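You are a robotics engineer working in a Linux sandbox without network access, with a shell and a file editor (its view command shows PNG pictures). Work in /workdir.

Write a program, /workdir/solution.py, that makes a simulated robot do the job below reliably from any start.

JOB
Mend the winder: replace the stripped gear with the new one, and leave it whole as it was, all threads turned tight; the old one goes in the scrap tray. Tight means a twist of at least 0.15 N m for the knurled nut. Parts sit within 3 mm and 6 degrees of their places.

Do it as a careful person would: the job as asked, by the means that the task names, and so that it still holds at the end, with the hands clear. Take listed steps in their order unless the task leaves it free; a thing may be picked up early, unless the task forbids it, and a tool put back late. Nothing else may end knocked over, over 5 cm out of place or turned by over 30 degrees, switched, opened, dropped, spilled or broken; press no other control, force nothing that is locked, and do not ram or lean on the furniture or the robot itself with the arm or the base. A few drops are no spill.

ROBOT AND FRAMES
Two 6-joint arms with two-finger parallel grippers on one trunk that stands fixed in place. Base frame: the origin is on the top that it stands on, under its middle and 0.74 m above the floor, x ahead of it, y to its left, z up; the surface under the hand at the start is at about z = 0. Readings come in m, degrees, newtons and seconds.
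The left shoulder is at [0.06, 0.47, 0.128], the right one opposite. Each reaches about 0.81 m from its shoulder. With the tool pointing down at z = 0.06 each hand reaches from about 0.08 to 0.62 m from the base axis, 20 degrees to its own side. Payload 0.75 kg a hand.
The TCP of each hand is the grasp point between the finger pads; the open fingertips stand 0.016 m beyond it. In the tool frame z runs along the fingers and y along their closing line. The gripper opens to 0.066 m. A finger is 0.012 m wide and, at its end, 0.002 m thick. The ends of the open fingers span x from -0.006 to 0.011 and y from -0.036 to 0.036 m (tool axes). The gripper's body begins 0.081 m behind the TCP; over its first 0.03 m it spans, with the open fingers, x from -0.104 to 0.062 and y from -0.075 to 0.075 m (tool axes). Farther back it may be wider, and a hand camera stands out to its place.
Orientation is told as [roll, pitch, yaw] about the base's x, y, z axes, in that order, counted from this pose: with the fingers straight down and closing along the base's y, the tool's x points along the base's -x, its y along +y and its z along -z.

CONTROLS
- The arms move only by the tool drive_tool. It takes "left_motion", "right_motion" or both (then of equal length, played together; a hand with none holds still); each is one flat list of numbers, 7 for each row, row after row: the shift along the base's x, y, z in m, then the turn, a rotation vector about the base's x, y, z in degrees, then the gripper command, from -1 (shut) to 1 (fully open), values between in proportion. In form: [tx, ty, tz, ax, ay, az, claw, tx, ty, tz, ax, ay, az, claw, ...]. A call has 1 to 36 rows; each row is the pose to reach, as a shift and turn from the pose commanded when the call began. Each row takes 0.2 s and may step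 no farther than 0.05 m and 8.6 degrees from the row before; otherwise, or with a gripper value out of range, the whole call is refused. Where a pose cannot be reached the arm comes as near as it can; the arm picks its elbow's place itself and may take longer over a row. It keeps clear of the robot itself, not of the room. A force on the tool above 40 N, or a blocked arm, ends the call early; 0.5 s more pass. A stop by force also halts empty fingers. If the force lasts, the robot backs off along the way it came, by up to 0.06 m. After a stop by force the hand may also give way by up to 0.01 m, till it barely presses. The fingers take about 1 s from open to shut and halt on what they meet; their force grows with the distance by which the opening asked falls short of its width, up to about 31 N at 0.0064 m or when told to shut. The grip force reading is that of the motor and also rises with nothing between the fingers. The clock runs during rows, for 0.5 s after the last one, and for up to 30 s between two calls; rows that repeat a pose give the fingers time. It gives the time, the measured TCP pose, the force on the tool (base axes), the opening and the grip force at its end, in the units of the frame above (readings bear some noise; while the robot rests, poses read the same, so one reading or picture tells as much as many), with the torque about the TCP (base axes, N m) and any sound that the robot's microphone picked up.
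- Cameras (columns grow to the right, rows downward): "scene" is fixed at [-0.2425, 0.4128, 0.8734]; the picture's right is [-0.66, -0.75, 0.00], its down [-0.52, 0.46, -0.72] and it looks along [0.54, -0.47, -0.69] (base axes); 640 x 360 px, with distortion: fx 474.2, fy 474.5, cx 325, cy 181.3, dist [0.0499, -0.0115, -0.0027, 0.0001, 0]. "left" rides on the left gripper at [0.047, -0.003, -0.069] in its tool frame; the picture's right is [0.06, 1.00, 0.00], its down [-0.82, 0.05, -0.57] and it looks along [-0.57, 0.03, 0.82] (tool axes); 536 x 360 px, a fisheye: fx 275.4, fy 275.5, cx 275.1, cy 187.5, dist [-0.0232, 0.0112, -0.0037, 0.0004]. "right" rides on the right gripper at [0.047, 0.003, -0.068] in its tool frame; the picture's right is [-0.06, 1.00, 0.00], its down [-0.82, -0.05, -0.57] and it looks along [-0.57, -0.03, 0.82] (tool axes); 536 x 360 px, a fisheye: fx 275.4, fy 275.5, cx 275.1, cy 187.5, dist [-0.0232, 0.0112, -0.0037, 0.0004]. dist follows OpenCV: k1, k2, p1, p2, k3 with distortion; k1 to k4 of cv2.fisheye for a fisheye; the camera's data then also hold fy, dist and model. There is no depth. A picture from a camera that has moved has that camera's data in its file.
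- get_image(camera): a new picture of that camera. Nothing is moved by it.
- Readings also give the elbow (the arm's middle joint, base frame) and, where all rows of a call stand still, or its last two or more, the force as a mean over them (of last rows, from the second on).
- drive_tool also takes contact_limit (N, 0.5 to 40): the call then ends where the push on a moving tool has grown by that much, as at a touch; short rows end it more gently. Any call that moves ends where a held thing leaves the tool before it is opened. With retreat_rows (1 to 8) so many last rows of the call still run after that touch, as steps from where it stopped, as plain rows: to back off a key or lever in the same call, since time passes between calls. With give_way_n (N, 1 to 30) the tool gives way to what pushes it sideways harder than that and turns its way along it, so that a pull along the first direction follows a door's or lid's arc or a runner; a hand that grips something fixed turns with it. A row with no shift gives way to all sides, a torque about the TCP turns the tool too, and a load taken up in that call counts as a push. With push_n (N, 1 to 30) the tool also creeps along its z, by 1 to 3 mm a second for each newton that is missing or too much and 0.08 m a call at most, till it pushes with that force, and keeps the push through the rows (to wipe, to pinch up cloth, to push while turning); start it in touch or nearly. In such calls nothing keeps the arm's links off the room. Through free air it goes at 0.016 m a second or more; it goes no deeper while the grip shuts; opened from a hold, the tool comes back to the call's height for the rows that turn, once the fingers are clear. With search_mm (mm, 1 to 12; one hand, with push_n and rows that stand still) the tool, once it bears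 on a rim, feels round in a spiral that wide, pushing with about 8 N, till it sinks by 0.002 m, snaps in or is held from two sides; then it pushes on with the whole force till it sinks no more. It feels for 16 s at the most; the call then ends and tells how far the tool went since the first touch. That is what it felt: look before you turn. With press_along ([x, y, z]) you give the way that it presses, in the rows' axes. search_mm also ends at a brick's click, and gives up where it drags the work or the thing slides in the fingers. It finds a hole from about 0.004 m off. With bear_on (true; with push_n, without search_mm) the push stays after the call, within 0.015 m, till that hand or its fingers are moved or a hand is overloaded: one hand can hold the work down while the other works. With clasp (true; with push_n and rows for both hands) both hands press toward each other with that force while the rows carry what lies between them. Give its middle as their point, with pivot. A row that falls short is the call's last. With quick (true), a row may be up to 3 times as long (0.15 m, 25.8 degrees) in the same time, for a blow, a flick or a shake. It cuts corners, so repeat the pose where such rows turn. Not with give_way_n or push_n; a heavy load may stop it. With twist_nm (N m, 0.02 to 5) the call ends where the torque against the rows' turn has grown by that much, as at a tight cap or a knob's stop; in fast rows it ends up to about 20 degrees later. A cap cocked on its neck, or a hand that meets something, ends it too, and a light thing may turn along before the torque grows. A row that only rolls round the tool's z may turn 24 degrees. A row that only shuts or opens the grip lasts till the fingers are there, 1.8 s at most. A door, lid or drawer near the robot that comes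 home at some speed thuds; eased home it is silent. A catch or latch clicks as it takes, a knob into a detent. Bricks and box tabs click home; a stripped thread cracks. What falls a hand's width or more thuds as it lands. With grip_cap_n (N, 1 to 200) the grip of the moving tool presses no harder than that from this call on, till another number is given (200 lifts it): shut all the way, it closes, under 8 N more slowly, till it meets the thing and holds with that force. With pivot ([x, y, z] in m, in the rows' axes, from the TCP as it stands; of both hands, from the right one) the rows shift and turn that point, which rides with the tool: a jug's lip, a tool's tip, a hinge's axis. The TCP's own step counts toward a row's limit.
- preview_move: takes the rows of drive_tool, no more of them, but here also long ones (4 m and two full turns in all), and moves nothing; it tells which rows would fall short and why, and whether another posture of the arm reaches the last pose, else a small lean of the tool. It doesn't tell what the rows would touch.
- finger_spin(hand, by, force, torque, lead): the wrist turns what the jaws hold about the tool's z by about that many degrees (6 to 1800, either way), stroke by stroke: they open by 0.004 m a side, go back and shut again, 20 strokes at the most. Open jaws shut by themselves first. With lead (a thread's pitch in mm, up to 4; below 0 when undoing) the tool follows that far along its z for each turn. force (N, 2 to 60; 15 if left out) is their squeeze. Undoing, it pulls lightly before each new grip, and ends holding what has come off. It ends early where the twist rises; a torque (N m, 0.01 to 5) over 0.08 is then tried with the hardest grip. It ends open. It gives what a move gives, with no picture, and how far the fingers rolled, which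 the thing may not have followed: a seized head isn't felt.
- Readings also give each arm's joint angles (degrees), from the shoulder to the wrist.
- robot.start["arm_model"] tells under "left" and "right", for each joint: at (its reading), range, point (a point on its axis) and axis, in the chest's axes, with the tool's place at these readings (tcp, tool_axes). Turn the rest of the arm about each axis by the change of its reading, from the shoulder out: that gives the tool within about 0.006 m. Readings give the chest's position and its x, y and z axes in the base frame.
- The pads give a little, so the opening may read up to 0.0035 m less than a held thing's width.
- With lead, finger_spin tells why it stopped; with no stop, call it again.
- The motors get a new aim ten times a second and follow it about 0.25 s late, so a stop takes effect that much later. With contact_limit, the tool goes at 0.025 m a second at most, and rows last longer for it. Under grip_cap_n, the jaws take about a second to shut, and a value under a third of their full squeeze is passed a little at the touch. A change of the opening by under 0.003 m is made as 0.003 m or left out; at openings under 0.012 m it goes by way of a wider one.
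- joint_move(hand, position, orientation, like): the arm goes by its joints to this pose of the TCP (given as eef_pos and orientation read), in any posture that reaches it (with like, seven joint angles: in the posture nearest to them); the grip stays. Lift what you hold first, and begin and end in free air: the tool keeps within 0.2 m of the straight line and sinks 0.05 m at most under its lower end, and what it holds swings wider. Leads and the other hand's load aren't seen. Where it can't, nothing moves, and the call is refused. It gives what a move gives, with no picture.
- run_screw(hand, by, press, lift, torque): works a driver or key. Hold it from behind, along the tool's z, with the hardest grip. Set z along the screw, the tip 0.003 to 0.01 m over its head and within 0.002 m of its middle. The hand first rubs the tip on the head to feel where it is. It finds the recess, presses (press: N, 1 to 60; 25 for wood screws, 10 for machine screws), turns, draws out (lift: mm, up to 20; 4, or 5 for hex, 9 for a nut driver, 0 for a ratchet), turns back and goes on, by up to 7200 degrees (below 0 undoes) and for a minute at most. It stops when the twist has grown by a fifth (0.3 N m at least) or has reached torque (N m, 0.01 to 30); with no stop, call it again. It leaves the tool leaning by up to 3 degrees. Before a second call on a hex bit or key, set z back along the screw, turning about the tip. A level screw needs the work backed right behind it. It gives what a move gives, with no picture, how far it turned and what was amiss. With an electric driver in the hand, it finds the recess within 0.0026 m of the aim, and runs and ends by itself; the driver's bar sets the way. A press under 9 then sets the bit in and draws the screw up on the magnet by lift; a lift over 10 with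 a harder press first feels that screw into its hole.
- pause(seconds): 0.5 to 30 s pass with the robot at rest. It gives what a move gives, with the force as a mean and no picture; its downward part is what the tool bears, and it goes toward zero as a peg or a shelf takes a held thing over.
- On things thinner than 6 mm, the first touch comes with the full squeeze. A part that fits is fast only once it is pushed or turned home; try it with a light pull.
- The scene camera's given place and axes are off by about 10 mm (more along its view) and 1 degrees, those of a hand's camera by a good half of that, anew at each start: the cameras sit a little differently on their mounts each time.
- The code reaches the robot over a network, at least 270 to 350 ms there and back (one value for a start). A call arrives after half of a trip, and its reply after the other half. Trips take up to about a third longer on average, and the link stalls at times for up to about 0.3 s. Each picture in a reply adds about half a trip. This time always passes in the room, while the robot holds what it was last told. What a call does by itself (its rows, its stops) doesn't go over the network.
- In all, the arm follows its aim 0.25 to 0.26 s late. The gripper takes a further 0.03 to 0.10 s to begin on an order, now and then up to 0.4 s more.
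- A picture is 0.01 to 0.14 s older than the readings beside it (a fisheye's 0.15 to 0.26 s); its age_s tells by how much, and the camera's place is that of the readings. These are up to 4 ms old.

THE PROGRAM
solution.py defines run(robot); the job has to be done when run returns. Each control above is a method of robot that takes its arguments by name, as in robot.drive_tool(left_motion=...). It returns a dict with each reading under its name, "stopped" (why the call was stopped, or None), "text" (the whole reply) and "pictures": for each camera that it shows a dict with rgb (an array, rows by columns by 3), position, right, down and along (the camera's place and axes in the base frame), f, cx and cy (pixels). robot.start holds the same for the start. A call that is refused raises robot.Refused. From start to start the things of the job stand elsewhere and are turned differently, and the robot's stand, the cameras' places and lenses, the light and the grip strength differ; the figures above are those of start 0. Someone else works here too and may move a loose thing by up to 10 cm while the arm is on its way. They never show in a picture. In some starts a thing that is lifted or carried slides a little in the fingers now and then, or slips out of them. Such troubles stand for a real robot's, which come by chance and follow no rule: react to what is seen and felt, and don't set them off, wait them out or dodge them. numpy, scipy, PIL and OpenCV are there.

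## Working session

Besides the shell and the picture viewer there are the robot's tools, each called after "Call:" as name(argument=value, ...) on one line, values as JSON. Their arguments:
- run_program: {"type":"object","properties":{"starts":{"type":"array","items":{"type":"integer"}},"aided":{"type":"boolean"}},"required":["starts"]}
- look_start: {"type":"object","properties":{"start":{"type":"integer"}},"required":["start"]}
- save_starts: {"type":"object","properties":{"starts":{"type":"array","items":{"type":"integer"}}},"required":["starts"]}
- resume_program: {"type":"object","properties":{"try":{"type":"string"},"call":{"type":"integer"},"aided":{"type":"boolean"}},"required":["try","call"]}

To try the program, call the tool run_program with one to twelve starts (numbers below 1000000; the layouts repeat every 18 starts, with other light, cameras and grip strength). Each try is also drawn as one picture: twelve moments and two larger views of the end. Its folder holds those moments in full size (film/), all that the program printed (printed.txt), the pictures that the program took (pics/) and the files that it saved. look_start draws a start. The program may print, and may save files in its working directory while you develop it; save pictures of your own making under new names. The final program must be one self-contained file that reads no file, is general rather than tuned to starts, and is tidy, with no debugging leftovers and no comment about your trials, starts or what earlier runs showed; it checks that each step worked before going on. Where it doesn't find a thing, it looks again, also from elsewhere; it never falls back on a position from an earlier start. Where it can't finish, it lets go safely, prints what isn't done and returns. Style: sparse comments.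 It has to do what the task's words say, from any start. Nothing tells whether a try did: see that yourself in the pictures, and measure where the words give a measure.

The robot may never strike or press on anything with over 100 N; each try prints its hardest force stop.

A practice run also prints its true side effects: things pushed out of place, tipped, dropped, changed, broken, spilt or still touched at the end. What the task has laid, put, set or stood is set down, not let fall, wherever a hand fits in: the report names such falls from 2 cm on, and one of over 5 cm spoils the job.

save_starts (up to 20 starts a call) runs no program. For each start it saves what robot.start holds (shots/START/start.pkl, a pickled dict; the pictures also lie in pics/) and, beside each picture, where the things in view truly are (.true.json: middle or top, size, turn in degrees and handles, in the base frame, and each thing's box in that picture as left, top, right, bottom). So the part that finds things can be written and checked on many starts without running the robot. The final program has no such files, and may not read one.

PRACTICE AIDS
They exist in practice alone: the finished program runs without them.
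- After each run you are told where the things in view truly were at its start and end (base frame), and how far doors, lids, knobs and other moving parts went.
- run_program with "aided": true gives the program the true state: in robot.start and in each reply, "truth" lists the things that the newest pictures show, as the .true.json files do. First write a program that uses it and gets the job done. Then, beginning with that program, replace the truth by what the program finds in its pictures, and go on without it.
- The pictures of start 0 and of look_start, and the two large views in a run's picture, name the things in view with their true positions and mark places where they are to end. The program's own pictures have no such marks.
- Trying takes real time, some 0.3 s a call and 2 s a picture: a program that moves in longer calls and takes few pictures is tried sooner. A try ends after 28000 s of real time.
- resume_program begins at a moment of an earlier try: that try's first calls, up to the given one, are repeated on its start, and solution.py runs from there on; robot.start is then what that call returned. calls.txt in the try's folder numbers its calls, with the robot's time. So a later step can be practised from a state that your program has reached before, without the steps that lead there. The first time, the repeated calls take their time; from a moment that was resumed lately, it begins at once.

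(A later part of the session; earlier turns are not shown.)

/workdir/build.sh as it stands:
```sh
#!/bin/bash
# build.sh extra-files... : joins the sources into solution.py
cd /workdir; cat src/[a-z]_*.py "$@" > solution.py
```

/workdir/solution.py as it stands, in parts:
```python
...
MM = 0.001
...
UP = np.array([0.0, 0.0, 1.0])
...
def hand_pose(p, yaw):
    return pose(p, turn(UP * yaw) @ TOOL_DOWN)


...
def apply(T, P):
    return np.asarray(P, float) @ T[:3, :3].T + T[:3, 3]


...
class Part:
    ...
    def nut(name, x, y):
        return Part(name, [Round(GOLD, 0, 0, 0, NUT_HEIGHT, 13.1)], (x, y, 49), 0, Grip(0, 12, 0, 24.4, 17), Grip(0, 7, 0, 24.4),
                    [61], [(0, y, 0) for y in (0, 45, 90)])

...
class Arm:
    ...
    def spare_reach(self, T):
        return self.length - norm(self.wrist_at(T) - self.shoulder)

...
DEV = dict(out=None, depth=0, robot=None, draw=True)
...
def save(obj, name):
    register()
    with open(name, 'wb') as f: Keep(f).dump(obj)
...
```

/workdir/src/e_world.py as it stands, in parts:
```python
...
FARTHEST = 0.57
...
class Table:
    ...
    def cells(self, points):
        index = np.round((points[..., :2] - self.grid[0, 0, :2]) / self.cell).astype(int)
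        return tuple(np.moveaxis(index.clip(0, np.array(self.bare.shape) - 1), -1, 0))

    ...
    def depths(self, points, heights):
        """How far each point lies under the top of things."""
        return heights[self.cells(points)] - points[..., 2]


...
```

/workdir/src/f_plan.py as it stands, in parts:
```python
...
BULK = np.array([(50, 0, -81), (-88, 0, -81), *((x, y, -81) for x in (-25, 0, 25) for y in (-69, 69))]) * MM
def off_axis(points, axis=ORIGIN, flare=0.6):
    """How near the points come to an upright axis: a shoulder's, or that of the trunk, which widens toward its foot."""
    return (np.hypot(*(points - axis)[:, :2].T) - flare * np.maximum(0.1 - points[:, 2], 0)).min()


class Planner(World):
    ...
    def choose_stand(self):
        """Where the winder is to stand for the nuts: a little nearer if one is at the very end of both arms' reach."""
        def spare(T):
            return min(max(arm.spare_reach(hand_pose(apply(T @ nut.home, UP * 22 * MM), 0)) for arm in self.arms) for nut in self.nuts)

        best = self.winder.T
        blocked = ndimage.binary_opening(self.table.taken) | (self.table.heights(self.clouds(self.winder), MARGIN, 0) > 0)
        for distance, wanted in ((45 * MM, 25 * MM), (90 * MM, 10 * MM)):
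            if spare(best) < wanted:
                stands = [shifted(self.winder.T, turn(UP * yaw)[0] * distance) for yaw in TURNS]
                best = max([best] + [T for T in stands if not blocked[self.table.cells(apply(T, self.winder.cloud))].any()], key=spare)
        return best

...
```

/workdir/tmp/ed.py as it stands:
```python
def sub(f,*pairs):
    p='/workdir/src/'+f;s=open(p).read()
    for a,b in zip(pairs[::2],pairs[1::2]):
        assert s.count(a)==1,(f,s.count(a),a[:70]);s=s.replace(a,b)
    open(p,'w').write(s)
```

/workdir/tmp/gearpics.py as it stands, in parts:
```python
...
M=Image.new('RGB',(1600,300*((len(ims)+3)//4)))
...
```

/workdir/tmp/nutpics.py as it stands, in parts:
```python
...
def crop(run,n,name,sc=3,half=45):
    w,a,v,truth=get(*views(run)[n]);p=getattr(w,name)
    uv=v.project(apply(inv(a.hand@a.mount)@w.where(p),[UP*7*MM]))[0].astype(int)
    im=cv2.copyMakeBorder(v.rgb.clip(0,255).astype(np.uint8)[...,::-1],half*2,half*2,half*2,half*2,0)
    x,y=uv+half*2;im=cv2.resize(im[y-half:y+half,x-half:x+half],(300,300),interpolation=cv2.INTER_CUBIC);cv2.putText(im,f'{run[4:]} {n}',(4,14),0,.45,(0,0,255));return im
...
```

Call:
resume_program(try="031_start2011", call=324)

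```text
start 2011: the program ran to its end; ended at 911 s after 61 calls; force stops 0; side effects: none; picture: runs/036_start2011/film.png
truly, at the start (base frame, m): yarn winder middle [0.141, -0.078, 0.058], turned -96.0 degrees; crank gear middle [0.147, -0.023, 0.048], turned -96.0 degrees; new gear middle [0.296, 0.159, 0.017], turned -68.0 degrees; gear cover middle [0.142, -0.063, 0.055], turned -96.0 degrees; knurled nut middle [0.184, 0.024, 0.056], turned -96.0 degrees; knurled nut middle [0.1, -0.151, 0.056], turned -96.0 degrees; winder crank middle [0.149, -0.001, 0.089], turned -96.0 degrees; winding cone middle [0.137, -0.118, 0.103], turned -96.0 degrees; scrap tray inside top [0.272, -0.341, 0.004], turned -91.0 degrees; scrap tray middle [0.272, -0.341, 0.018], turned -91.0 degrees; yellow plug middle [0.222, -0.553, 0.006], turned -130.0 degrees; yellow plug middle [0.222, -0.581, 0.006], turned 109.0 degrees; yellow plug lead middle [0.354, -0.567, 0.002]; white plug middle [0.222, -0.601, 0.006], turned 129.0 degrees; winder leaflet middle [0.554, 0.156, 0.133], turned -80.0 degrees; white plug lead middle [0.354, -0.615, 0.002]
truly, at the end (base frame, m): yarn winder middle [0.141, -0.081, 0.058], turned -96.0 degrees; crank gear middle [0.147, -0.026, 0.048], turned -97.0 degrees; gear cover middle [0.143, -0.066, 0.055], turned -96.0 degrees; knurled nut middle [0.185, 0.02, 0.056], turned 100.0 degrees; knurled nut middle [0.1, -0.154, 0.056], turned -147.0 degrees; winder crank middle [0.15, -0.004, 0.089], turned -96.0 degrees; winding cone middle [0.137, -0.122, 0.103], turned -97.0 degrees; stripped gear middle [0.272, -0.339, 0.017], turned -149.0 degrees; scrap tray inside top [0.273, -0.341, 0.004], turned -90.0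 degrees; scrap tray middle [0.273, -0.341, 0.018], turned -90.0 degrees; yellow plug middle [0.222, -0.553, 0.006], turned -130.0 degrees; yellow plug lead middle [0.354, -0.567, 0.002]; yellow plug middle [0.222, -0.581, 0.006], turned 109.0 degrees; white plug middle [0.222, -0.601, 0.006], turned 129.0 degrees; white plug lead middle [0.354, -0.615, 0.002]; white plug middle [0.222, -0.629, 0.006], turned 104.0 degrees
The winder is mended.
```

```bash
cd /workdir; grep -v "evidence\|trial" runs/036_start2011/dev.txt | cut -c1-190 | sed -n 17,100p
```

```text
   9   801    picture right ->  hand [ 199.9 -357.6  300.4]/0 lean 0.1 j7 39 Fz -1.0 gap 65.8
   9   801    look right -> [cover,crank,winder,crank nut] winder 0.89
  10   807    travel right [ 260. -200.  300.]/130 0.066 -> None hand [ 259.5 -200.6  298.3]/130 lean 0.1 j7 -78 Fz -0.6 gap 65.8
  11   807    picture right ->  hand [ 259.5 -200.6  298.3]/130 lean 0.1 j7 -78 Fz -0.6 gap 65.8
  11   807    look right -> [crank,cone nut,winder,crank nut,cover] winder 0.91
  11   807  ===== 1 fit the cone
  11   807  find cone
  12   811    travel right [150.9 -47.7 220. ]/78 0.066 -> None hand [149.5 -48.7 217.7]/78 lean 0.4 j7 -2 Fz -0.7 gap 65.8
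  13   811    picture right ->  hand [149.5 -48.7 217.7]/78 lean 0.4 j7 -2 Fz -0.7 gap 65.8
  13   811    look right -> [cover,crank,winder,crank nut] winder 0.95
  13   811    search right cone 0.2
  13   811      look right cone -> [crank,winder,crank nut,cover,cone] winder 0.96 cone 0.91
  13   811     -> True 
  14   817    travel right [ 358.1 -172.4  132.2]/96 0.066 -> None hand [ 359.9 -172.3  132.2]/96 lean 0.1 j7 -53 Fz -0.5 gap 65.8
  15   817    picture right ->  hand [ 359.9 -172.3  132.2]/96 lean 0.1 j7 -53 Fz -0.5 gap 65.8
  15   817    look right -> [winder,cover] winder 0.97
  15   817    search right cone 0.03
  15   817      look right cone -> [cone,winder,cover] winder 0.97 cone 0.86
  15   817     -> True 
  15   817  take cone [ 142.3 -117.1   56. ]/-95
  15   817      choose_spot right cone [-6.9  0.  65. ]/180 -> [0.1815,[ 275. -100.    0.]/120] tilt 0
  15   817    choose_grip cone [ 142.3 -117.1   56. ]/-95 -> [right,,[-6.9  0.  65. ]/180,False] lean 60
  16   824    travel right [ 380.  -151.6   96.1]/-164 0.0576 -> None hand [ 378.8 -150.3   97.3]/-166 lean 35.9 j7 -156 Fz 0.1 gap 57.7
  17   824    picture right ->  hand [ 378.8 -150.3   97.3]/-166 lean 35.9 j7 -156 Fz 0.1 gap 57.7
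  17   824    look right cone -> [cone,winder,cover] winder 0.62 cone 0.95 cone nut 0.45 / winder 0.65 cone 0.95 (12)
  19   831    picture right ->  hand [ 378.1 -154.9   25.9]/-165 lean 40.2 j7 -158 Fz 1.1 gap 57.7
  19   831    look right cone -> [cone,cone nut,winder,cover] winder 0.51 cone 0.68 / winder 0.55 cone 0.70 (6)
  20   834    align [ 378.3 -156.3   27.6]/-166 -> 0.002063 miss [ 0.  -0.5 -0.7]
  21   836    jaws 0 -> None hand [ 378.9 -155.4   29.4]/-165 lean 40.7 j7 -158 Fz -0.7 gap 33.0
  22   836    picture right ->  hand [ 378.9 -155.4   29.4]/-165 lean 40.7 j7 -158 Fz -0.7 gap 33.0
  22   836    look right cone -> [cone,cone nut,winder] winder 0.75 cone 0.58 (6)
  24   839    picture right ->  hand [ 379.4 -154.6   43.5]/-165 lean 40.7 j7 -157 Fz -2.1 gap 33.0
  24   839    look right cone -> [cone] winder 0.24 cone 0.66 cone nut 0.19 / cone 0.66 (7)
  24   839  park right cone
  24   839    choose_spot right cover [ 9.9  0.  24. ]/90 -> [0.1666,[305. -55.   0.]/-90] tilt 0
  24   839    choose_spot right cone [-9.  -0.2 66.7]/180 [] -> [0.2954,[ 395. -220.    0.]/-30] tilt 0
  25   846    travel right [ 387.1 -215.6   81.7]/150 -> None hand [ 386.2 -215.8   83.1]/150 lean 59.6 j7 -53 Fz 0.0 gap 33.0
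  26   846    picture right ->  hand [ 386.2 -215.8   83.1]/150 lean 59.6 j7 -53 Fz 0.0 gap 33.0
  26   846    look right cone -> [cone] cone 0.69
  30   853    lower right [ 387.3 -215.7   65.7]/150 0.05166 7 7 -> False hand [ 388.1 -215.3   62.2]/150 lean 60.7 j7 -48 Fz 8.6 gap 33.0
  32   855    jaws 0.051 -> None hand [ 387.7 -215.8   62.2]/150 lean 60.7 j7 -48 Fz -0.1 gap 51.0
  33   858  find cone
  34   863    travel right [ 385.5 -229.6  220. ]/36 0.066 -> None hand [ 385.5 -229.7  219.7]/36 lean 0.3 j7 -2 Fz -1.1 gap 66.0
  35   863    picture right ->  hand [ 385.5 -229.7  219.7]/36 lean 0.3 j7 -2 Fz -1.1 gap 66.0
  35   863    look right -> [winder,cover] winder 0.88
  35   863    search right cone 0.2
  35   863      look right cone -> [cone,winder,cover] winder 0.87 cone 0.82
  35   863     -> True 
  36   869    travel right [ 396.8 -228.5  165.1]/87 0.066 -> None hand [ 396.1 -227.5  164.3]/87 lean 0.2 j7 -54 Fz -0.1 gap 66.0
  37   869    picture right ->  hand [ 396.1 -227.5  164.3]/87 lean 0.2 j7 -54 Fz -0.1 gap 66.0
  37   869    look right -> [winder] winder 0.97
  37   869    search right cone 0.03
  37   869      look right cone -> [cone,winder] winder 0.97 cone 0.89
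  37   869     -> True 
  37   869  take cone [ 142.  -117.2   56. ]/-95
  37   869    choose_grip cone [ 142.  -117.2   56. ]/-95 -> [right,,[ 0.  0. 69.]/37,True] lean 0
  38   874    travel right [ 396.5 -216.2  124.5]/37 0.0576 -> None hand [ 396.9 -214.6  123.8]/37 lean 1.8 j7 -3 Fz 0.0 gap 58.0
  39   874    picture right ->  hand [ 396.9 -214.6  123.8]/37 lean 1.8 j7 -3 Fz 0.0 gap 58.0
  39   874    look right cone -> [cone] cone 0.78
  41   879    picture right ->  hand [ 393.8 -216.2   64.7]/37 lean 1.8 j7 -2 Fz -1.0 gap 58.0
  41   879    look right cone -> [cone] cone 0.76
  41   879    align [ 394.9 -216.1   64.7]/37 -> 0.000987 miss [ 1.  -0.1 -0.1]
  42   882    jaws 0 -> None hand [ 394.7 -216.6   65.1]/37 lean 2.0 j7 -2 Fz 0.0 gap 33.3
  43   882    picture right ->  hand [ 394.7 -216.6   65.1]/37 lean 2.0 j7 -2 Fz 0.0 gap 33.3
  43   882    look right cone -> [cone] cone 0.76
  45   885    picture right ->  hand [ 394.1 -216.5   79.2]/37 lean 1.9 j7 -2 Fz -1.6 gap 33.3
  45   885    look right cone -> [cone] cone 0.77
  45   885  put_on right cone
  46   889    travel right [ 141.6 -116.5  151.8]/77 -> None hand [ 140.5 -113.7  152. ]/77 lean 1.5 j7 -1 Fz 0.5 gap 33.3
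  47   889    picture right ->  hand [ 140.5 -113.7  152. ]/77 lean 1.5 j7 -1 Fz 0.5 gap 33.3
  47   889    look right cone -> [crank,cone nut,winder,cover,cone] winder 0.94 cone 0.82
  49   892    picture right ->  hand [ 141.8 -118.   140.6]/76 lean 1.5 j7 -2 Fz -0.3 gap 33.3
  49   892    look right cone -> [crank,cone nut,winder,crank nut,cover,cone] winder 0.89 cone 0.80
  49   892    align [ 141.1 -118.3  141.4]/76 0.001 True -> 0.001231 miss [0.1 0.9 1.6]
  50   895    lower right [ 141.1 -118.3  132.9]/76 0.1349 -> True hand [ 140.8 -117.9  133.5]/76 lean 2.0 j7 -2 Fz 0.8 gap 33.3
  54   902      !! drive_tool {} ['heard: snap'] 
  54   902    lower right [ 141.1 -118.3  122.9]/76 0.1179 26 12 0.004 -> False hand [ 141.6 -116.5  124.3]/77 lean 2.1 j7 -2 Fz 23.1 gap 33.3
  56   905    jaws 0.0513 -> None hand [ 141.5 -116.4  124.4]/77 lean 2.2 j7 -2 Fz -0.5 gap 51.2
  58   907    picture right ->  hand [ 141.7 -117.   186.3]/77 lean 2.2 j7 -2 Fz -1.2 gap 51.2
  58   907    look right cone -> [crank,cone nut,winder,crank nut,cover,cone] winder 0.91 cone 0.87
  58   907  ===== 2 clear the hands
  58   907  withdraw right
  59   911    travel right [ 300.  -446.6  280. ]/0 0.066 -> None hand [ 299.5 -446.9  282.7]/0 lean 0.0 j7 3 Fz -0.2 gap 66.0
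  59   911  END cpu 21
```

```bash
cd /workdir; ./build.sh; python -m py_compile solution.py; diff tmp/solution_029.py solution.py; awk '{ if (length($0)>132) print FILENAME": "FNR": "length($0) }' solution.py; cp solution.py tmp/solution_037.py; cp -r src tmp/src_037; md5sum solution.py
```

```text
806a807,814
>     def posture(self, T, q):
>         """The readings for a pose, drawn in or leaning less where the arm's length or the wrist's pitch falls short."""
>         q = self.solve(self.within_reach(T, MM), q + self.bias)
>         excess = q[4] - self.bias[4] - HIGHEST[4]
>         if excess > 0:
>             q = self.solve(self.within_reach(nudged(T, np.r_[ORIGIN, -excess * self.chain(q)[2][4]]), MM), q)
>         return q - self.bias
> 
916c924
<                 path.append(self.solve(self.within_reach(nudged(T, d * k / n), MM), path[-1] + self.bias) - self.bias)
---
>                 path.append(self.posture(nudged(T, d * k / n), path[-1]))
973a982
> FARTHEST = 0.57
1005c1014
<         """Where a fallen part is worth seeking: off the trunk's foot and the clutter."""
---
>         """Where a fallen part is worth seeking: within the hands' range, off the trunk's foot and the clutter."""
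1007c1016,1017
<         return ~clutter[self.cells(points)] & (np.hypot(points[..., 0], points[..., 1]) > 0.07) & (points[..., 0] > 0)
---
>         x, y = points[..., 0], points[..., 1]
>         return ~clutter[self.cells(points)] & (np.hypot(x, y) > 0.07) & (x > 0) & (x < FARTHEST) & (np.abs(y) < 0.66)
1283,1285c1293,1295
< def off_axis(points, axis=ORIGIN):
<     """How near the points come to an upright axis: the trunk's, or a shoulder's."""
<     return np.hypot(*(points - axis)[:, :2].T).min()
---
> def off_axis(points, axis=ORIGIN, flare=0.6):
>     """How near the points come to an upright axis: a shoulder's, or that of the trunk, which widens toward its foot."""
>     return (np.hypot(*(points - axis)[:, :2].T) - flare * np.maximum(0.1 - points[:, 2], 0)).min()
1306a1317,1319
>     def note_stands(self):
>         self.own_stand, self.work_stand = self.winder.T, self.choose_stand()
> 
1330c1343
<             depths = self.table.depths(apply(H, points), heights)
---
>             depths, bulk = self.table.depths(apply(H, points), heights), apply(H, BULK)
1333c1346
<                     + 8 * max(0, 45 * MM - off_axis(apply(H, BULK)), 120 * MM - off_axis(apply(H, BULK[2:]), arm.shoulder))
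---
>                     + 8 * max(0, 45 * MM - off_axis(bulk), 120 * MM - off_axis(bulk[2:], arm.shoulder, 0), bulk[:, 0].max() - FARTHEST)
1523c1536
<         p = self.cloud(part).mean(0) * LEVEL
---
>         p = np.minimum(self.cloud(part).mean(0) * LEVEL, [FARTHEST - 0.09, 1, 0])
1592a1606,1607
>         if part is self.cone and part.seated:  # The first close look at the winder.
>             self.note_stands()
1798c1813
<         self.own_stand, self.work_stand = self.winder.T, self.choose_stand()
---
>         self.note_stands()
1867,1868c1882,1885
<             arm.rise(25 * MM, pace=0.01)
<             if self.held(arm):
---
>                 with suppress(Setback):
>                     arm.rise(25 * MM, pace=0.01)
>             else:
>                 arm.rise(25 * MM, pace=0.01)
solution.py: 1307: 135
solution.py: 1314: 135
solution.py: 1346: 135
ae4b6f14ce05ed3271dca5fc2da3ae19  solution.py
```

```bash
cd /workdir; export PYTHONPATH=$PYTHONPATH:tmp
python - <<'E'
from ed import sub
sub('f_plan.py',
'''            return min(max(arm.spare_reach(hand_pose(apply(T @ nut.home, UP * 22 * MM), 0)) for arm in self.arms) for nut in self.nuts)
''','''            hands = [hand_pose(apply(T @ nut.home, UP * 22 * MM), 0) for nut in self.nuts]
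            return min(max(arm.spare_reach(H) for arm in self.arms) for H in hands)
''',
'''                best = max([best] + [T for T in stands if not blocked[self.table.cells(apply(T, self.winder.cloud))].any()], key=spare)
''','''                stands = [T for T in stands if not blocked[self.table.cells(apply(T, self.winder.cloud))].any()]
                best = max([best, *stands], key=spare)
''',
'''            depths, bulk = self.table.depths(apply(H, points), heights), apply(H, BULK)
''','''            depths, bulk = self.table.depths(apply(H, points), heights), apply(H, BULK)
            pinch = max(45 * MM - off_axis(bulk), 120 * MM - off_axis(bulk[2:], arm.shoulder, 0), bulk[:, 0].max() - FARTHEST)
''',
'''                    + 8 * max(0, 45 * MM - off_axis(bulk), 120 * MM - off_axis(bulk[2:], arm.shoulder, 0), bulk[:, 0].max() - FARTHEST)
                    + 0.03 * sum(''','''                    + 8 * max(0, pinch) + 0.03 * sum(''')
sub('e_world.py','FARTHEST = 0.57\n','FARTHEST = 0.57  # The work stays within this distance ahead of the trunk.\n')
E
rm -rf tmp/mock_before; cp -r tmp/mock tmp/mock_before; sh tmp/mockall.sh 2>&1 | cut -c1-200 | grep -c mended
for n in $(ls tmp/state); do diff <(grep -h "choose_spot\|choose_grip" tmp/mock_before/$n/dev.txt | sed -E 's/^ *[0-9]+ +[0-9]+ +//' ) <(grep -h "choose_spot\|choose_grip" tmp/mock/$n/dev.txt | sed -E 's/^ *[0-9]+ +[0-9]+ +//' ) | grep '^[<>]' | sed "s/^/$n /" | cut -c1-160; done | head -20
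./build.sh; python -m py_compile solution.py; awk '{ if (length($0)>132) print FILENAME": "FNR": "length($0) }' solution.py; cp solution.py tmp/solution_037.py; rm -rf tmp/src_037; cp -r src tmp/src_037; md5sum solution.py; grep -c "DEV\|pickle" solution.py
```

```text
12
7acfba0526d86d6d303db81937a6d6ca  solution.py
0
```

Call:
run_program(starts=[3012,3013,3014,3015,3016,3017,3018,3019,3020,3021,3022,3023])

```text
start 3012: the program ran to its end; ended at 786 s after 353 calls; force stops 0; side effects: none; picture: runs/037_start3012/film.png
truly, at the start (base frame, m): yarn winder middle [0.31, -0.09, 0.058], turned -90.0 degrees; crank gear middle [0.31, -0.035, 0.048], turned -90.0 degrees; new gear middle [0.264, 0.181, 0.017], turned -65.0 degrees; gear cover middle [0.31, -0.075, 0.055], turned -90.0 degrees; knurled nut middle [0.344, 0.015, 0.056], turned -90.0 degrees; knurled nut middle [0.277, -0.167, 0.056], turned -90.0 degrees; winder crank middle [0.311, -0.013, 0.089], turned -90.0 degrees; winding cone middle [0.31, -0.131, 0.103], turned -90.0 degrees; scrap tray inside top [0.28, -0.382, 0.004], turned -89.0 degrees; scrap tray middle [0.28, -0.382, 0.018], turned -89.0 degrees; yellow plug middle [0.222, -0.553, 0.006], turned -130.0 degrees; yellow plug lead middle [0.354, -0.567, 0.002]; yellow plug middle [0.222, -0.581, 0.006], turned 109.0 degrees; white plug middle [0.222, -0.601, 0.006], turned 129.0 degrees; winder leaflet middle [0.612, 0.161, 0.133], turned -90.0 degrees; blue spares tray middle [0.264, 0.181, 0.007], turned -65.0 degrees
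truly, at the end (base frame, m): yarn winder middle [0.307, -0.088, 0.058], turned -88.0 degrees; crank gear middle [0.306, -0.033, 0.048], turned -88.0 degrees; spindle gear middle [0.308, -0.129, 0.044], turned -88.0 degrees; gear cover middle [0.307, -0.073, 0.055], turned -88.0 degrees; knurled nut middle [0.337, 0.018, 0.056], turned -138.0 degrees; knurled nut middle [0.276, -0.166, 0.056], turned 89.0 degrees; winder crank middle [0.305, -0.011, 0.089], turned -88.0 degrees; winding cone middle [0.308, -0.129, 0.103], turned -103.0 degrees; stripped gear middle [0.281, -0.389, 0.017], turned -165.0 degrees; scrap tray inside top [0.28, -0.382, 0.004], turned -89.0 degrees; scrap tray middle [0.28, -0.382, 0.018], turned -89.0 degrees; yellow plug middle [0.222, -0.553, 0.006], turned -130.0 degrees; yellow plug lead middle [0.354, -0.567, 0.002]; yellow plug middle [0.222, -0.581, 0.006], turned 109.0 degrees; white plug middle [0.222, -0.601, 0.006], turned 129.0 degrees; white plug lead middle [0.354, -0.615, 0.002]
The winder is mended.

start 3013: the program ran to its end; ended at 868 s after 389 calls; force stops 0; side effects: none; picture: runs/037_start3013/film.png
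truly, at the start (base frame, m): yarn winder middle [0.351, -0.093, 0.058], turned -112.0 degrees; crank gear middle [0.372, -0.043, 0.048], turned -112.0 degrees; new gear middle [0.281, 0.178, 0.017], turned -94.0 degrees; gear cover middle [0.357, -0.08, 0.055], turned -112.0 degrees; knurled nut middle [0.422, -0.009, 0.056], turned -112.0 degrees; knurled nut middle [0.291, -0.152, 0.056], turned -112.0 degrees; winder crank middle [0.381, -0.022, 0.089], turned -112.0 degrees; winding cone middle [0.336, -0.131, 0.103], turned -112.0 degrees; scrap tray inside top [0.285, -0.334, 0.004], turned -75.0 degrees; scrap tray middle [0.285, -0.334, 0.018], turned -75.0 degrees; winder leaflet middle [0.564, 0.285, 0.133], turned -86.0 degrees; yellow plug middle [0.222, -0.553, 0.006], turned -130.0 degrees; yellow plug lead middle [0.354, -0.567, 0.002]; yellow plug middle [0.222, -0.581, 0.006], turned 109.0 degrees; blue spares tray middle [0.281, 0.178, 0.007], turned -94.0 degrees; white plug middle [0.222, -0.601, 0.006], turned 129.0 degrees
truly, at the end (base frame, m): yarn winder middle [0.353, -0.101, 0.058], turned -108.0 degrees; crank gear middle [0.371, -0.048, 0.048], turned -109.0 degrees; spindle gear middle [0.341, -0.139, 0.044], turned -109.0 degrees; gear cover middle [0.358, -0.086, 0.055], turned -108.0 degrees; knurled nut middle [0.418, -0.011, 0.056], turned -150.0 degrees; knurled nut middle [0.298, -0.163, 0.056], turned 179.0 degrees; winder crank middle [0.378, -0.027, 0.089], turned -108.0 degrees; winding cone middle [0.341, -0.139, 0.103], turned -108.0 degrees; stripped gear middle [0.284, -0.336, 0.017], turned -131.0 degrees; scrap tray inside top [0.285, -0.334, 0.004], turned -74.0 degrees; scrap tray middle [0.285, -0.334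, 0.018], turned -74.0 degrees; yellow plug middle [0.222, -0.553, 0.006], turned -130.0 degrees; yellow plug lead middle [0.354, -0.567, 0.002]; yellow plug middle [0.222, -0.581, 0.006], turned 109.0 degrees; white plug middle [0.222, -0.601, 0.006], turned 129.0 degrees; white plug lead middle [0.354, -0.615, 0.002]
The winder is mended.

start 3014: the program ran to its end; ended at 798 s after 347 calls; force stops 0; side effects: none; picture: runs/037_start3014/film.png
truly, at the start (base frame, m): yarn winder middle [0.16, -0.075, 0.058], turned -76.0 degrees; crank gear middle [0.147, -0.022, 0.048], turned -76.0 degrees; new gear middle [0.243, 0.162, 0.017], turned -102.0 degrees; gear cover middle [0.156, -0.061, 0.055], turned -76.0 degrees; knurled nut middle [0.167, 0.035, 0.056], turned -76.0 degrees; knurled nut middle [0.146, -0.158, 0.056], turned -76.0 degrees; winder crank middle [0.141, 0.0, 0.089], turned -76.0 degrees; winding cone middle [0.169, -0.115, 0.103], turned -76.0 degrees; scrap tray inside top [0.243, -0.338, 0.004], turned -95.0 degrees; scrap tray middle [0.243, -0.338, 0.018], turned -95.0 degrees; teal t-shirt middle [0.569, -0.312, 0.03], its own corners (two of the hem, then the upper outer ends) [[0.577, -0.351, 0.004], [0.522, -0.338, 0.001], [0.565, -0.25, 0.001], [0.635, -0.375, 0.001]], the middle of its top edge [0.611, -0.315, 0.003], 20% lying open; yellow plug lead middle [0.304, -0.567, 0.002]; winder leaflet middle [0.536, 0.202, 0.133], turned -80.0 degrees; yellow plug middle [0.172, -0.553, 0.006], turned -130.0 degrees; yellow plug middle [0.444, -0.553, 0.006], turned -130.0 degrees; yellow plug middle [0.172, -0.581, 0.006], turned 109.0 degrees
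truly, at the end (base frame, m): yarn winder middle [0.158, -0.076, 0.058], turned -77.0 degrees; new gear middle [0.159, -0.079, 0.031], turned -78.0 degrees; gear cover middle [0.154, -0.061, 0.055], turned -77.0 degrees; knurled nut middle [0.167, 0.033, 0.056], turned -125.0 degrees; knurled nut middle [0.143, -0.159, 0.056], turned -88.0 degrees; winder crank middle [0.14, -0.001, 0.089], turned -77.0 degrees; winding cone middle [0.167, -0.116, 0.103], turned -47.0 degrees; stripped gear middle [0.243, -0.338, 0.017], turned -147.0 degrees; scrap tray inside top [0.244, -0.337, 0.004], turned -95.0 degrees; scrap tray middle [0.244, -0.337, 0.018], turned -95.0 degrees; yellow plug lead middle [0.304, -0.567, 0.002]; yellow plug middle [0.172, -0.553, 0.006], turned -130.0 degrees; yellow plug middle [0.444, -0.553, 0.006], turned -130.0 degrees; white plug lead middle [0.304, -0.615, 0.002]; yellow plug middle [0.172, -0.581, 0.006], turned 109.0 degrees; yellow plug middle [0.444, -0.581, 0.006], turned 109.0 degrees
The winder is mended.

start 3015: the program ran to its end; ended at 828 s after 356 calls; force stops 0; side effects: none; picture: runs/037_start3015/film.png
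truly, at the start (base frame, m): yarn winder middle [0.166, 0.007, 0.058], turned -87.0 degrees; crank gear middle [0.163, 0.062, 0.048], turned -87.0 degrees; new gear middle [0.293, 0.239, 0.017], turned -102.0 degrees; gear cover middle [0.165, 0.022, 0.055], turned -87.0 degrees; knurled nut middle [0.193, 0.114, 0.056], turned -87.0 degrees; knurled nut middle [0.137, -0.072, 0.056], turned -87.0 degrees; winder crank middle [0.162, 0.084, 0.089], turned -87.0 degrees; winding cone middle [0.168, -0.034, 0.103], turned -87.0 degrees; scrap tray inside top [0.282, -0.25, 0.004], turned -112.0 degrees; scrap tray middle [0.282, -0.25, 0.018], turned -112.0 degrees; blue spares tray middle [0.293, 0.239, 0.007], turned -102.0 degrees; yellow plug middle [0.222, -0.453, 0.006], turned -130.0 degrees; yellow plug lead middle [0.354, -0.467, 0.002]; yellow plug middle [0.222, -0.481, 0.006], turned 109.0 degrees; winder leaflet middle [0.566, 0.288, 0.133], turned -75.0 degrees; white plug middle [0.222, -0.501, 0.006], turned 129.0 degrees
truly, at the end (base frame, m): yarn winder middle [0.165, 0.011, 0.058], turned -86.0 degrees; spindle gear middle [0.168, -0.03, 0.044], turned -86.0 degrees; gear cover middle [0.163, 0.026, 0.055], turned -86.0 degrees; knurled nut middle [0.19, 0.119, 0.056], turned -172.0 degrees; knurled nut middle [0.138, -0.068, 0.056], turned 134.0 degrees; winder crank middle [0.159, 0.089, 0.089], turned -86.0 degrees; winding cone middle [0.168, -0.03, 0.103], turned -85.0 degrees; stripped gear middle [0.283, -0.25, 0.017], turned -130.0 degrees; scrap tray inside top [0.282, -0.25, 0.004], turned -112.0 degrees; yellow plug lead middle [0.354, -0.467, 0.002]; yellow plug middle [0.222, -0.453, 0.006], turned -130.0 degrees; yellow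 plug middle [0.222, -0.481, 0.006], turned 109.0 degrees; white plug lead middle [0.354, -0.515, 0.002]; white plug middle [0.222, -0.501, 0.006], turned 129.0 degrees; white plug middle [0.222, -0.529, 0.006], turned 104.0 degrees; red plug middle [0.222, -0.549, 0.006], turned -126.0 degrees
The winder is mended.

start 3016: the program ran to its end; ended at 832 s after 349 calls; force stops 0; side effects: none; picture: runs/037_start3016/film.png
truly, at the start (base frame, m): yarn winder middle [0.223, -0.065, 0.058], turned -100.0 degrees; crank gear middle [0.232, -0.01, 0.048], turned -100.0 degrees; new gear middle [0.284, 0.201, 0.017], turned -78.0 degrees; gear cover middle [0.225, -0.05, 0.055], turned -100.0 degrees; knurled nut middle [0.273, 0.033, 0.056], turned -100.0 degrees; knurled nut middle [0.177, -0.135, 0.056], turned -100.0 degrees; winder crank middle [0.236, 0.012, 0.089], turned -100.0 degrees; winding cone middle [0.216, -0.105, 0.103], turned -100.0 degrees; scrap tray inside top [0.288, -0.386, 0.004], turned -117.0 degrees; scrap tray middle [0.288, -0.386, 0.018], turned -117.0 degrees; blue spares tray middle [0.284, 0.201, 0.007], turned -78.0 degrees; yellow plug middle [0.222, -0.553, 0.006], turned -130.0 degrees; yellow plug lead middle [0.354, -0.567, 0.002]; yellow plug middle [0.222, -0.581, 0.006], turned 109.0 degrees
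truly, at the end (base frame, m): yarn winder middle [0.223, -0.07, 0.058], turned -101.0 degrees; crank gear middle [0.233, -0.016, 0.048], turned -101.0 degrees; spindle gear middle [0.215, -0.11, 0.044], turned -101.0 degrees; new gear middle [0.222, -0.073, 0.031], turned 63.0 degrees; gear cover middle [0.226, -0.056, 0.055], turned -101.0 degrees; knurled nut middle [0.275, 0.027, 0.056], turned -24.0 degrees; knurled nut middle [0.175, -0.139, 0.056], turned -112.0 degrees; winder crank middle [0.237, 0.006, 0.089], turned -101.0 degrees; winding cone middle [0.215, -0.11, 0.103], turned -42.0 degrees; stripped gear middle [0.288, -0.385, 0.017], turned -164.0 degrees; scrap tray inside top [0.288, -0.386, 0.004], turned -117.0 degrees; scrap tray middle [0.288, -0.386, 0.018], turned -117.0 degrees; yellow plug lead middle [0.354, -0.567, 0.002]; yellow plug middle [0.222, -0.553, 0.006], turned -130.0 degrees; yellow plug middle [0.222, -0.581, 0.006], turned 109.0 degrees; white plug middle [0.222, -0.601, 0.006], turned 129.0 degrees
The winder is mended.

start 3017: the program ran to its end; ended at 791 s after 360 calls; force stops 0; side effects: none; picture: runs/037_start3017/film.png
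truly, at the start (base frame, m): yarn winder middle [0.288, -0.068, 0.058], turned -95.0 degrees; new gear middle [0.266, 0.226, 0.017], turned -99.0 degrees; gear cover middle [0.29, -0.053, 0.055], turned -95.0 degrees; knurled nut middle [0.33, 0.034, 0.056], turned -95.0 degrees; knurled nut middle [0.249, -0.142, 0.056], turned -95.0 degrees; winder crank middle [0.295, 0.01, 0.089], turned -95.0 degrees; winding cone middle [0.285, -0.108, 0.103], turned -95.0 degrees; scrap tray inside top [0.278, -0.308, 0.004], turned -95.0 degrees; scrap tray middle [0.278, -0.308, 0.018], turned -95.0 degrees; yellow plug middle [0.222, -0.503, 0.006], turned -130.0 degrees; yellow plug lead middle [0.354, -0.517, 0.002]; yellow plug middle [0.222, -0.531, 0.006], turned 109.0 degrees; white plug middle [0.222, -0.551, 0.006], turned 129.0 degrees; white plug lead middle [0.354, -0.565, 0.002]; yellow plug middle [0.494, -0.503, 0.006], turned -130.0 degrees; white plug middle [0.222, -0.579, 0.006], turned 104.0 degrees
truly, at the end (base frame, m): yarn winder middle [0.283, -0.065, 0.058], turned -92.0 degrees; crank gear middle [0.285, -0.01, 0.048], turned -92.0 degrees; gear cover middle [0.284, -0.049, 0.055], turned -92.0 degrees; knurled nut middle [0.32, 0.039, 0.056], turned -127.0 degrees; knurled nut middle [0.248, -0.141, 0.056], turned -66.0 degrees; winder crank middle [0.286, 0.012, 0.089], turned -92.0 degrees; winding cone middle [0.282, -0.106, 0.103], turned -109.0 degrees; stripped gear middle [0.278, -0.307, 0.017], turned -148.0 degrees; scrap tray inside top [0.278, -0.307, 0.004], turned -95.0 degrees; yellow plug middle [0.222, -0.503, 0.006], turned -130.0 degrees; yellow plug lead middle [0.354, -0.517, 0.002]; yellow plug middle [0.222, -0.531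, 0.006], turned 109.0 degrees; white plug middle [0.222, -0.551, 0.006], turned 129.0 degrees; scrap tray middle [0.278, -0.307, 0.018], turned -95.0 degrees; white plug lead middle [0.354, -0.565, 0.002]; white plug middle [0.222, -0.579, 0.006], turned 104.0 degrees
The winder is mended.

start 3018: the program ran to its end; ended at 818 s after 359 calls; force stops 0; side effects: none; picture: runs/037_start3018/film.png
truly, at the start (base frame, m): yarn winder middle [0.311, -0.085, 0.058], turned -148.0 degrees; crank gear middle [0.358, -0.056, 0.048], turned -148.0 degrees; new gear middle [0.271, 0.175, 0.017], turned -91.0 degrees; gear cover middle [0.324, -0.077, 0.055], turned -148.0 degrees; knurled nut middle [0.418, -0.057, 0.056], turned -148.0 degrees; knurled nut middle [0.229, -0.097, 0.056], turned -148.0 degrees; winder crank middle [0.377, -0.044, 0.089], turned -148.0 degrees; winding cone middle [0.277, -0.106, 0.103], turned -148.0 degrees; scrap tray inside top [0.268, -0.301, 0.004], turned -95.0 degrees; scrap tray middle [0.268, -0.301, 0.018], turned -95.0 degrees; yellow plug middle [0.222, -0.553, 0.006], turned -130.0 degrees; yellow plug lead middle [0.354, -0.567, 0.002]; blue spares tray middle [0.271, 0.175, 0.007], turned -91.0 degrees; yellow plug middle [0.222, -0.581, 0.006], turned 109.0 degrees; teal t-shirt middle [0.619, -0.313, 0.03], its own corners (two of the hem, then the upper outer ends) [[0.627, -0.351, 0.004], [0.572, -0.338, 0.001], [0.615, -0.25, 0.001], [0.685, -0.375, 0.001]], the middle of its top edge [0.661, -0.315, 0.003], 20% lying open
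truly, at the end (base frame, m): yarn winder middle [0.313, -0.086, 0.058], turned -148.0 degrees; crank gear middle [0.36, -0.056, 0.048], turned -148.0 degrees; new gear middle [0.311, -0.088, 0.031], turned -129.0 degrees; gear cover middle [0.326, -0.078, 0.055], turned -148.0 degrees; knurled nut middle [0.419, -0.058, 0.056], turned -10.0 degrees; knurled nut middle [0.23, -0.1, 0.056], turned 158.0 degrees; winder crank middle [0.379, -0.044, 0.089], turned -148.0 degrees; winding cone middle [0.279, -0.108, 0.103], turned -163.0 degrees; stripped gear middle [0.268, -0.301, 0.017], turned -146.0 degrees; scrap tray inside top [0.268, -0.301, 0.004], turned -95.0 degrees; yellow plug middle [0.222, -0.553, 0.006], turned -130.0 degrees; scrap tray middle [0.268, -0.301, 0.018], turned -95.0 degrees; yellow plug lead middle [0.354, -0.567, 0.002]; yellow plug middle [0.222, -0.581, 0.006], turned 109.0 degrees; white plug middle [0.222, -0.601, 0.006], turned 129.0 degrees; white plug lead middle [0.354, -0.615, 0.002]
The winder is mended.

start 3019: the program ran to its end; ended at 804 s after 358 calls; force stops 0; side effects: none; picture: runs/037_start3019/film.png
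truly, at the start (base frame, m): yarn winder middle [0.141, -0.078, 0.058], turned -96.0 degrees; crank gear middle [0.147, -0.023, 0.048], turned -96.0 degrees; new gear middle [0.296, 0.159, 0.017], turned -68.0 degrees; gear cover middle [0.143, -0.063, 0.055], turned -96.0 degrees; knurled nut middle [0.184, 0.024, 0.056], turned -96.0 degrees; knurled nut middle [0.1, -0.151, 0.056], turned -96.0 degrees; winder crank middle [0.149, 0.0, 0.089], turned -96.0 degrees; winding cone middle [0.137, -0.118, 0.103], turned -96.0 degrees; scrap tray inside top [0.273, -0.341, 0.004], turned -90.0 degrees; scrap tray middle [0.273, -0.341, 0.018], turned -90.0 degrees; yellow plug middle [0.222, -0.553, 0.006], turned -130.0 degrees; yellow plug middle [0.222, -0.581, 0.006], turned 109.0 degrees; yellow plug lead middle [0.354, -0.567, 0.002]; white plug middle [0.222, -0.601, 0.006], turned 129.0 degrees; blue spares tray middle [0.296, 0.159, 0.007], turned -68.0 degrees
truly, at the end (base frame, m): yarn winder middle [0.141, -0.077, 0.058], turned -96.0 degrees; crank gear middle [0.146, -0.022, 0.048], turned -95.0 degrees; new gear middle [0.141, -0.08, 0.031], turned -47.0 degrees; gear cover middle [0.142, -0.061, 0.055], turned -96.0 degrees; knurled nut middle [0.184, 0.024, 0.056], turned 96.0 degrees; knurled nut middle [0.1, -0.151, 0.056], turned -29.0 degrees; winder crank middle [0.149, 0.0, 0.089], turned -96.0 degrees; winding cone middle [0.136, -0.118, 0.103], turned -38.0 degrees; stripped gear middle [0.273, -0.34, 0.017], turned -149.0 degrees; scrap tray inside top [0.273, -0.341, 0.004], turned -90.0 degrees; scrap tray middle [0.273, -0.341, 0.018], turned -90.0 degrees; yellow plug middle [0.222, -0.553, 0.006], turned -130.0 degrees; yellow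 plug lead middle [0.354, -0.567, 0.002]; yellow plug middle [0.222, -0.581, 0.006], turned 109.0 degrees; white plug middle [0.222, -0.601, 0.006], turned 129.0 degrees; white plug lead middle [0.354, -0.615, 0.002]
The winder is mended.

start 3020: the program ran to its end; ended at 843 s after 376 calls; force stops 0; side effects: none; picture: runs/037_start3020/film.png
truly, at the start (base frame, m): yarn winder middle [0.314, -0.093, 0.058], turned -99.0 degrees; crank gear middle [0.322, -0.039, 0.048], turned -99.0 degrees; new gear middle [0.308, 0.147, 0.017], turned -101.0 degrees; gear cover middle [0.316, -0.079, 0.055], turned -99.0 degrees; knurled nut middle [0.363, 0.005, 0.056], turned -99.0 degrees; knurled nut middle [0.269, -0.164, 0.056], turned -99.0 degrees; winder crank middle [0.326, -0.017, 0.089], turned -99.0 degrees; winding cone middle [0.307, -0.134, 0.103], turned -99.0 degrees; scrap tray inside top [0.257, -0.342, 0.004], turned -80.0 degrees; scrap tray middle [0.257, -0.342, 0.018], turned -80.0 degrees; yellow plug middle [0.222, -0.553, 0.006], turned -130.0 degrees; yellow plug lead middle [0.354, -0.567, 0.002]; yellow plug middle [0.222, -0.581, 0.006], turned 109.0 degrees; teal t-shirt middle [0.619, -0.312, 0.03], its own corners (two of the hem, then the upper outer ends) [[0.627, -0.351, 0.004], [0.572, -0.338, 0.001], [0.615, -0.25, 0.001], [0.685, -0.375, 0.001]], the middle of its top edge [0.661, -0.315, 0.003], 20% lying open; white plug middle [0.222, -0.601, 0.006], turned 129.0 degrees; winder leaflet middle [0.569, 0.167, 0.133], turned -93.0 degrees
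truly, at the end (base frame, m): yarn winder middle [0.307, -0.089, 0.058], turned -96.0 degrees; crank gear middle [0.313, -0.034, 0.048], turned -94.0 degrees; gear cover middle [0.309, -0.074, 0.055], turned -96.0 degrees; knurled nut middle [0.351, 0.012, 0.056], turned 129.0 degrees; knurled nut middle [0.267, -0.163, 0.056], turned -133.0 degrees; winder crank middle [0.316, -0.012, 0.089], turned -96.0 degrees; winding cone middle [0.303, -0.13, 0.103], turned -81.0 degrees; stripped gear middle [0.256, -0.342, 0.017], turned -131.0 degrees; scrap tray inside top [0.257, -0.342, 0.004], turned -80.0 degrees; scrap tray middle [0.257, -0.342, 0.018], turned -80.0 degrees; yellow plug middle [0.222, -0.553, 0.006], turned -130.0 degrees; yellow plug lead middle [0.354, -0.567, 0.002]; yellow plug middle [0.222, -0.581, 0.006], turned 109.0 degrees; white plug middle [0.222, -0.601, 0.006], turned 129.0 degrees; white plug lead middle [0.354, -0.615, 0.002]; white plug middle [0.222, -0.629, 0.006], turned 104.0 degrees
The winder is mended.

start 3021: the program ran to its end; ended at 838 s after 373 calls; force stops 0; side effects: none; picture: runs/037_start3021/film.png
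truly, at the start (base frame, m): yarn winder middle [0.261, -0.077, 0.058], turned -138.0 degrees; crank gear middle [0.302, -0.04, 0.048], turned -138.0 degrees; new gear middle [0.305, 0.186, 0.017], turned -67.0 degrees; gear cover middle [0.272, -0.067, 0.055], turned -138.0 degrees; knurled nut middle [0.361, -0.031, 0.056], turned -138.0 degrees; knurled nut middle [0.182, -0.104, 0.056], turned -138.0 degrees; winder crank middle [0.319, -0.025, 0.089], turned -138.0 degrees; winding cone middle [0.231, -0.105, 0.103], turned -138.0 degrees; scrap tray inside top [0.273, -0.34, 0.004], turned -94.0 degrees; scrap tray middle [0.273, -0.34, 0.018], turned -94.0 degrees; yellow plug middle [0.222, -0.553, 0.006], turned -130.0 degrees; yellow plug lead middle [0.354, -0.567, 0.002]; yellow plug middle [0.222, -0.581, 0.006], turned 109.0 degrees; white plug middle [0.222, -0.601, 0.006], turned 129.0 degrees; winder leaflet middle [0.561, 0.268, 0.133], turned -101.0 degrees; white plug lead middle [0.354, -0.615, 0.002]
truly, at the end (base frame, m): yarn winder middle [0.262, -0.08, 0.058], turned -138.0 degrees; crank gear middle [0.303, -0.043, 0.048], turned -138.0 degrees; spindle gear middle [0.231, -0.108, 0.044], turned -138.0 degrees; new gear middle [0.26, -0.082, 0.031], turned -121.0 degrees; gear cover middle [0.272, -0.071, 0.055], turned -138.0 degrees; knurled nut middle [0.361, -0.034, 0.056], turned 83.0 degrees; knurled nut middle [0.182, -0.108, 0.056], turned 168.0 degrees; winder crank middle [0.319, -0.028, 0.089], turned -138.0 degrees; winding cone middle [0.231, -0.108, 0.103], turned -137.0 degrees; stripped gear middle [0.273, -0.34, 0.017], turned -147.0 degrees; scrap tray inside top [0.273, -0.34, 0.004], turned -94.0 degrees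; scrap tray middle [0.273, -0.34, 0.018], turned -94.0 degrees; yellow plug middle [0.222, -0.553, 0.006], turned -130.0 degrees; yellow plug lead middle [0.354, -0.567, 0.002]; yellow plug middle [0.222, -0.581, 0.006], turned 109.0 degrees; white plug middle [0.222, -0.601, 0.006], turned 129.0 degrees
The winder is mended.

start 3022: the program ran to its end; ended at 870 s after 366 calls; force stops 0; side effects: none; picture: runs/037_start3022/film.png
truly, at the start (base frame, m): yarn winder middle [0.198, -0.039, 0.058], turned -119.0 degrees; crank gear middle [0.225, 0.01, 0.048], turned -119.0 degrees; new gear middle [0.314, 0.205, 0.017], turned -92.0 degrees; gear cover middle [0.205, -0.025, 0.055], turned -119.0 degrees; knurled nut middle [0.278, 0.037, 0.056], turned -119.0 degrees; knurled nut middle [0.132, -0.09, 0.056], turned -119.0 degrees; winder crank middle [0.235, 0.029, 0.089], turned -119.0 degrees; winding cone middle [0.178, -0.075, 0.103], turned -119.0 degrees; scrap tray inside top [0.261, -0.333, 0.004], turned -93.0 degrees; scrap tray middle [0.261, -0.333, 0.018], turned -93.0 degrees; yellow plug middle [0.222, -0.503, 0.006], turned -130.0 degrees; yellow plug lead middle [0.354, -0.517, 0.002]; yellow plug middle [0.222, -0.531, 0.006], turned 109.0 degrees; blue spares tray middle [0.314, 0.205, 0.007], turned -92.0 degrees; winder leaflet middle [0.61, 0.293, 0.133], turned -87.0 degrees; white plug middle [0.222, -0.551, 0.006], turned 129.0 degrees
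truly, at the end (base frame, m): yarn winder middle [0.199, -0.04, 0.058], turned -120.0 degrees; crank gear middle [0.226, 0.007, 0.048], turned -119.0 degrees; spindle gear middle [0.179, -0.076, 0.044], turned -120.0 degrees; new gear middle [0.198, -0.043, 0.031], turned -152.0 degrees; gear cover middle [0.206, -0.028, 0.055], turned -120.0 degrees; knurled nut middle [0.28, 0.034, 0.056], turned 25.0 degrees; knurled nut middle [0.132, -0.091, 0.056], turned -42.0 degrees; winder crank middle [0.237, 0.027, 0.089], turned -120.0 degrees; winding cone middle [0.179, -0.076, 0.103], turned -73.0 degrees; stripped gear middle [0.26, -0.334, 0.017], turned -130.0 degrees; scrap tray inside top [0.262, -0.333, 0.004], turned -93.0 degrees; yellow plug middle [0.222, -0.503, 0.006], turned -130.0 degrees; yellow plug lead middle [0.354, -0.517, 0.002]; scrap tray middle [0.262, -0.333, 0.018], turned -93.0 degrees; yellow plug middle [0.222, -0.531, 0.006], turned 109.0 degrees; white plug middle [0.222, -0.551, 0.006], turned 129.0 degrees
The winder is mended.

start 3023: the program ran to its end; ended at 796 s after 357 calls; force stops 0; side effects: none; picture: runs/037_start3023/film.png
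truly, at the start (base frame, m): yarn winder middle [0.327, -0.026, 0.058], turned -32.0 degrees; crank gear middle [0.28, 0.003, 0.048], turned -32.0 degrees; new gear middle [0.26, 0.25, 0.017], turned -88.0 degrees; gear cover middle [0.314, -0.018, 0.055], turned -32.0 degrees; knurled nut middle [0.255, 0.058, 0.056], turned -32.0 degrees; knurled nut middle [0.375, -0.094, 0.056], turned -32.0 degrees; winder crank middle [0.261, 0.015, 0.089], turned -32.0 degrees; winding cone middle [0.362, -0.047, 0.103], turned -32.0 degrees; scrap tray inside top [0.286, -0.246, 0.004], turned -100.0 degrees; scrap tray middle [0.286, -0.246, 0.018], turned -100.0 degrees; blue spares tray middle [0.26, 0.25, 0.007], turned -88.0 degrees; winder leaflet middle [0.606, 0.221, 0.133], turned -86.0 degrees; yellow plug middle [0.222, -0.453, 0.006], turned -130.0 degrees; yellow plug lead middle [0.354, -0.467, 0.002]; teal t-shirt middle [0.619, -0.213, 0.03], its own corners (two of the hem, then the upper outer ends) [[0.627, -0.251, 0.004], [0.572, -0.238, 0.001], [0.615, -0.15, 0.001], [0.685, -0.275, 0.001]], the middle of its top edge [0.661, -0.215, 0.003], 20% lying open; yellow plug middle [0.222, -0.481, 0.006], turned 109.0 degrees
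truly, at the end (base frame, m): yarn winder middle [0.325, -0.025, 0.058], turned -33.0 degrees; crank gear middle [0.279, 0.005, 0.048], turned -35.0 degrees; spindle gear middle [0.36, -0.047, 0.044], turned -34.0 degrees; gear cover middle [0.313, -0.016, 0.055], turned -33.0 degrees; knurled nut middle [0.255, 0.06, 0.056], turned -81.0 degrees; knurled nut middle [0.372, -0.095, 0.056], turned 179.0 degrees; winder crank middle [0.261, 0.018, 0.089], turned -34.0 degrees; winding cone middle [0.36, -0.047, 0.103], turned -3.0 degrees; stripped gear middle [0.285, -0.249, 0.017], turned -147.0 degrees; scrap tray inside top [0.286, -0.246, 0.004], turned -100.0 degrees; yellow plug middle [0.222, -0.453, 0.006], turned -130.0 degrees; yellow plug middle [0.222, -0.481, 0.006], turned 109.0 degrees; yellow plug lead middle [0.354, -0.467, 0.002]; white plug middle [0.222, -0.501, 0.006], turned 129.0 degrees; white plug lead middle [0.354, -0.515, 0.002]; white plug middle [0.222, -0.529, 0.006], turned 104.0 degrees
The winder is mended.
```

```bash
cd /workdir; export PYTHONPATH=$PYTHONPATH:tmp; md5sum solution.py tmp/solution_037.py; for d in runs/037_*; do echo "$d: $(tr '\n' '|' < $d/printed.txt | cut -c1-160)"; done; ls runs/037_start3012/film | tr '\n' ' '; python tmp/gearpics.py 037 | head
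python - <<'E'
import glob
from PIL import Image, ImageDraw
ds=sorted(glob.glob('runs/037_*')); M=Image.new('RGB',(1600,4*300))
for k,d in enumerate(ds):
    fs=sorted(glob.glob(d+'/film/*')); f=[x for x in fs if 'scene' in x] or fs
    im=Image.open(f[-1]).convert('RGB'); w,h=im.size
    im=im.crop((int(.25*w),int(.38*h),int(.8*w),int(.93*h))).resize((533,300),Image.LANCZOS)
    ImageDraw.Draw(im).text((4,4),d[-4:]+' '+f[-1].split('/')[-1],fill='yellow'); M.paste(im,(533*(k%3),300*(k//3)))
M.save('tmp/ends037.png')
E
```

```text
7acfba0526d86d6d303db81937a6d6ca  solution.py
7acfba0526d86d6d303db81937a6d6ca  tmp/solution_037.py
runs/037_start3012: The winder is mended.|
runs/037_start3013: The winder is mended.|
runs/037_start3014: The winder is mended.|
runs/037_start3015: The winder is mended.|
runs/037_start3016: The winder is mended.|
runs/037_start3017: The winder is mended.|
runs/037_start3018: The winder is mended.|
runs/037_start3019: The winder is mended.|
runs/037_start3020: The winder is mended.|
runs/037_start3021: The winder is mended.|
runs/037_start3022: The winder is mended.|
runs/037_start3023: The winder is mended.|
00_0s.png 01_26s.png 02_68s.png 03_97s.png 04_128s.png 05_161s.png 06_242s.png 07_302s.png 08_380s.png 09_477s.png 10_675s.png 11_786s.png 
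```

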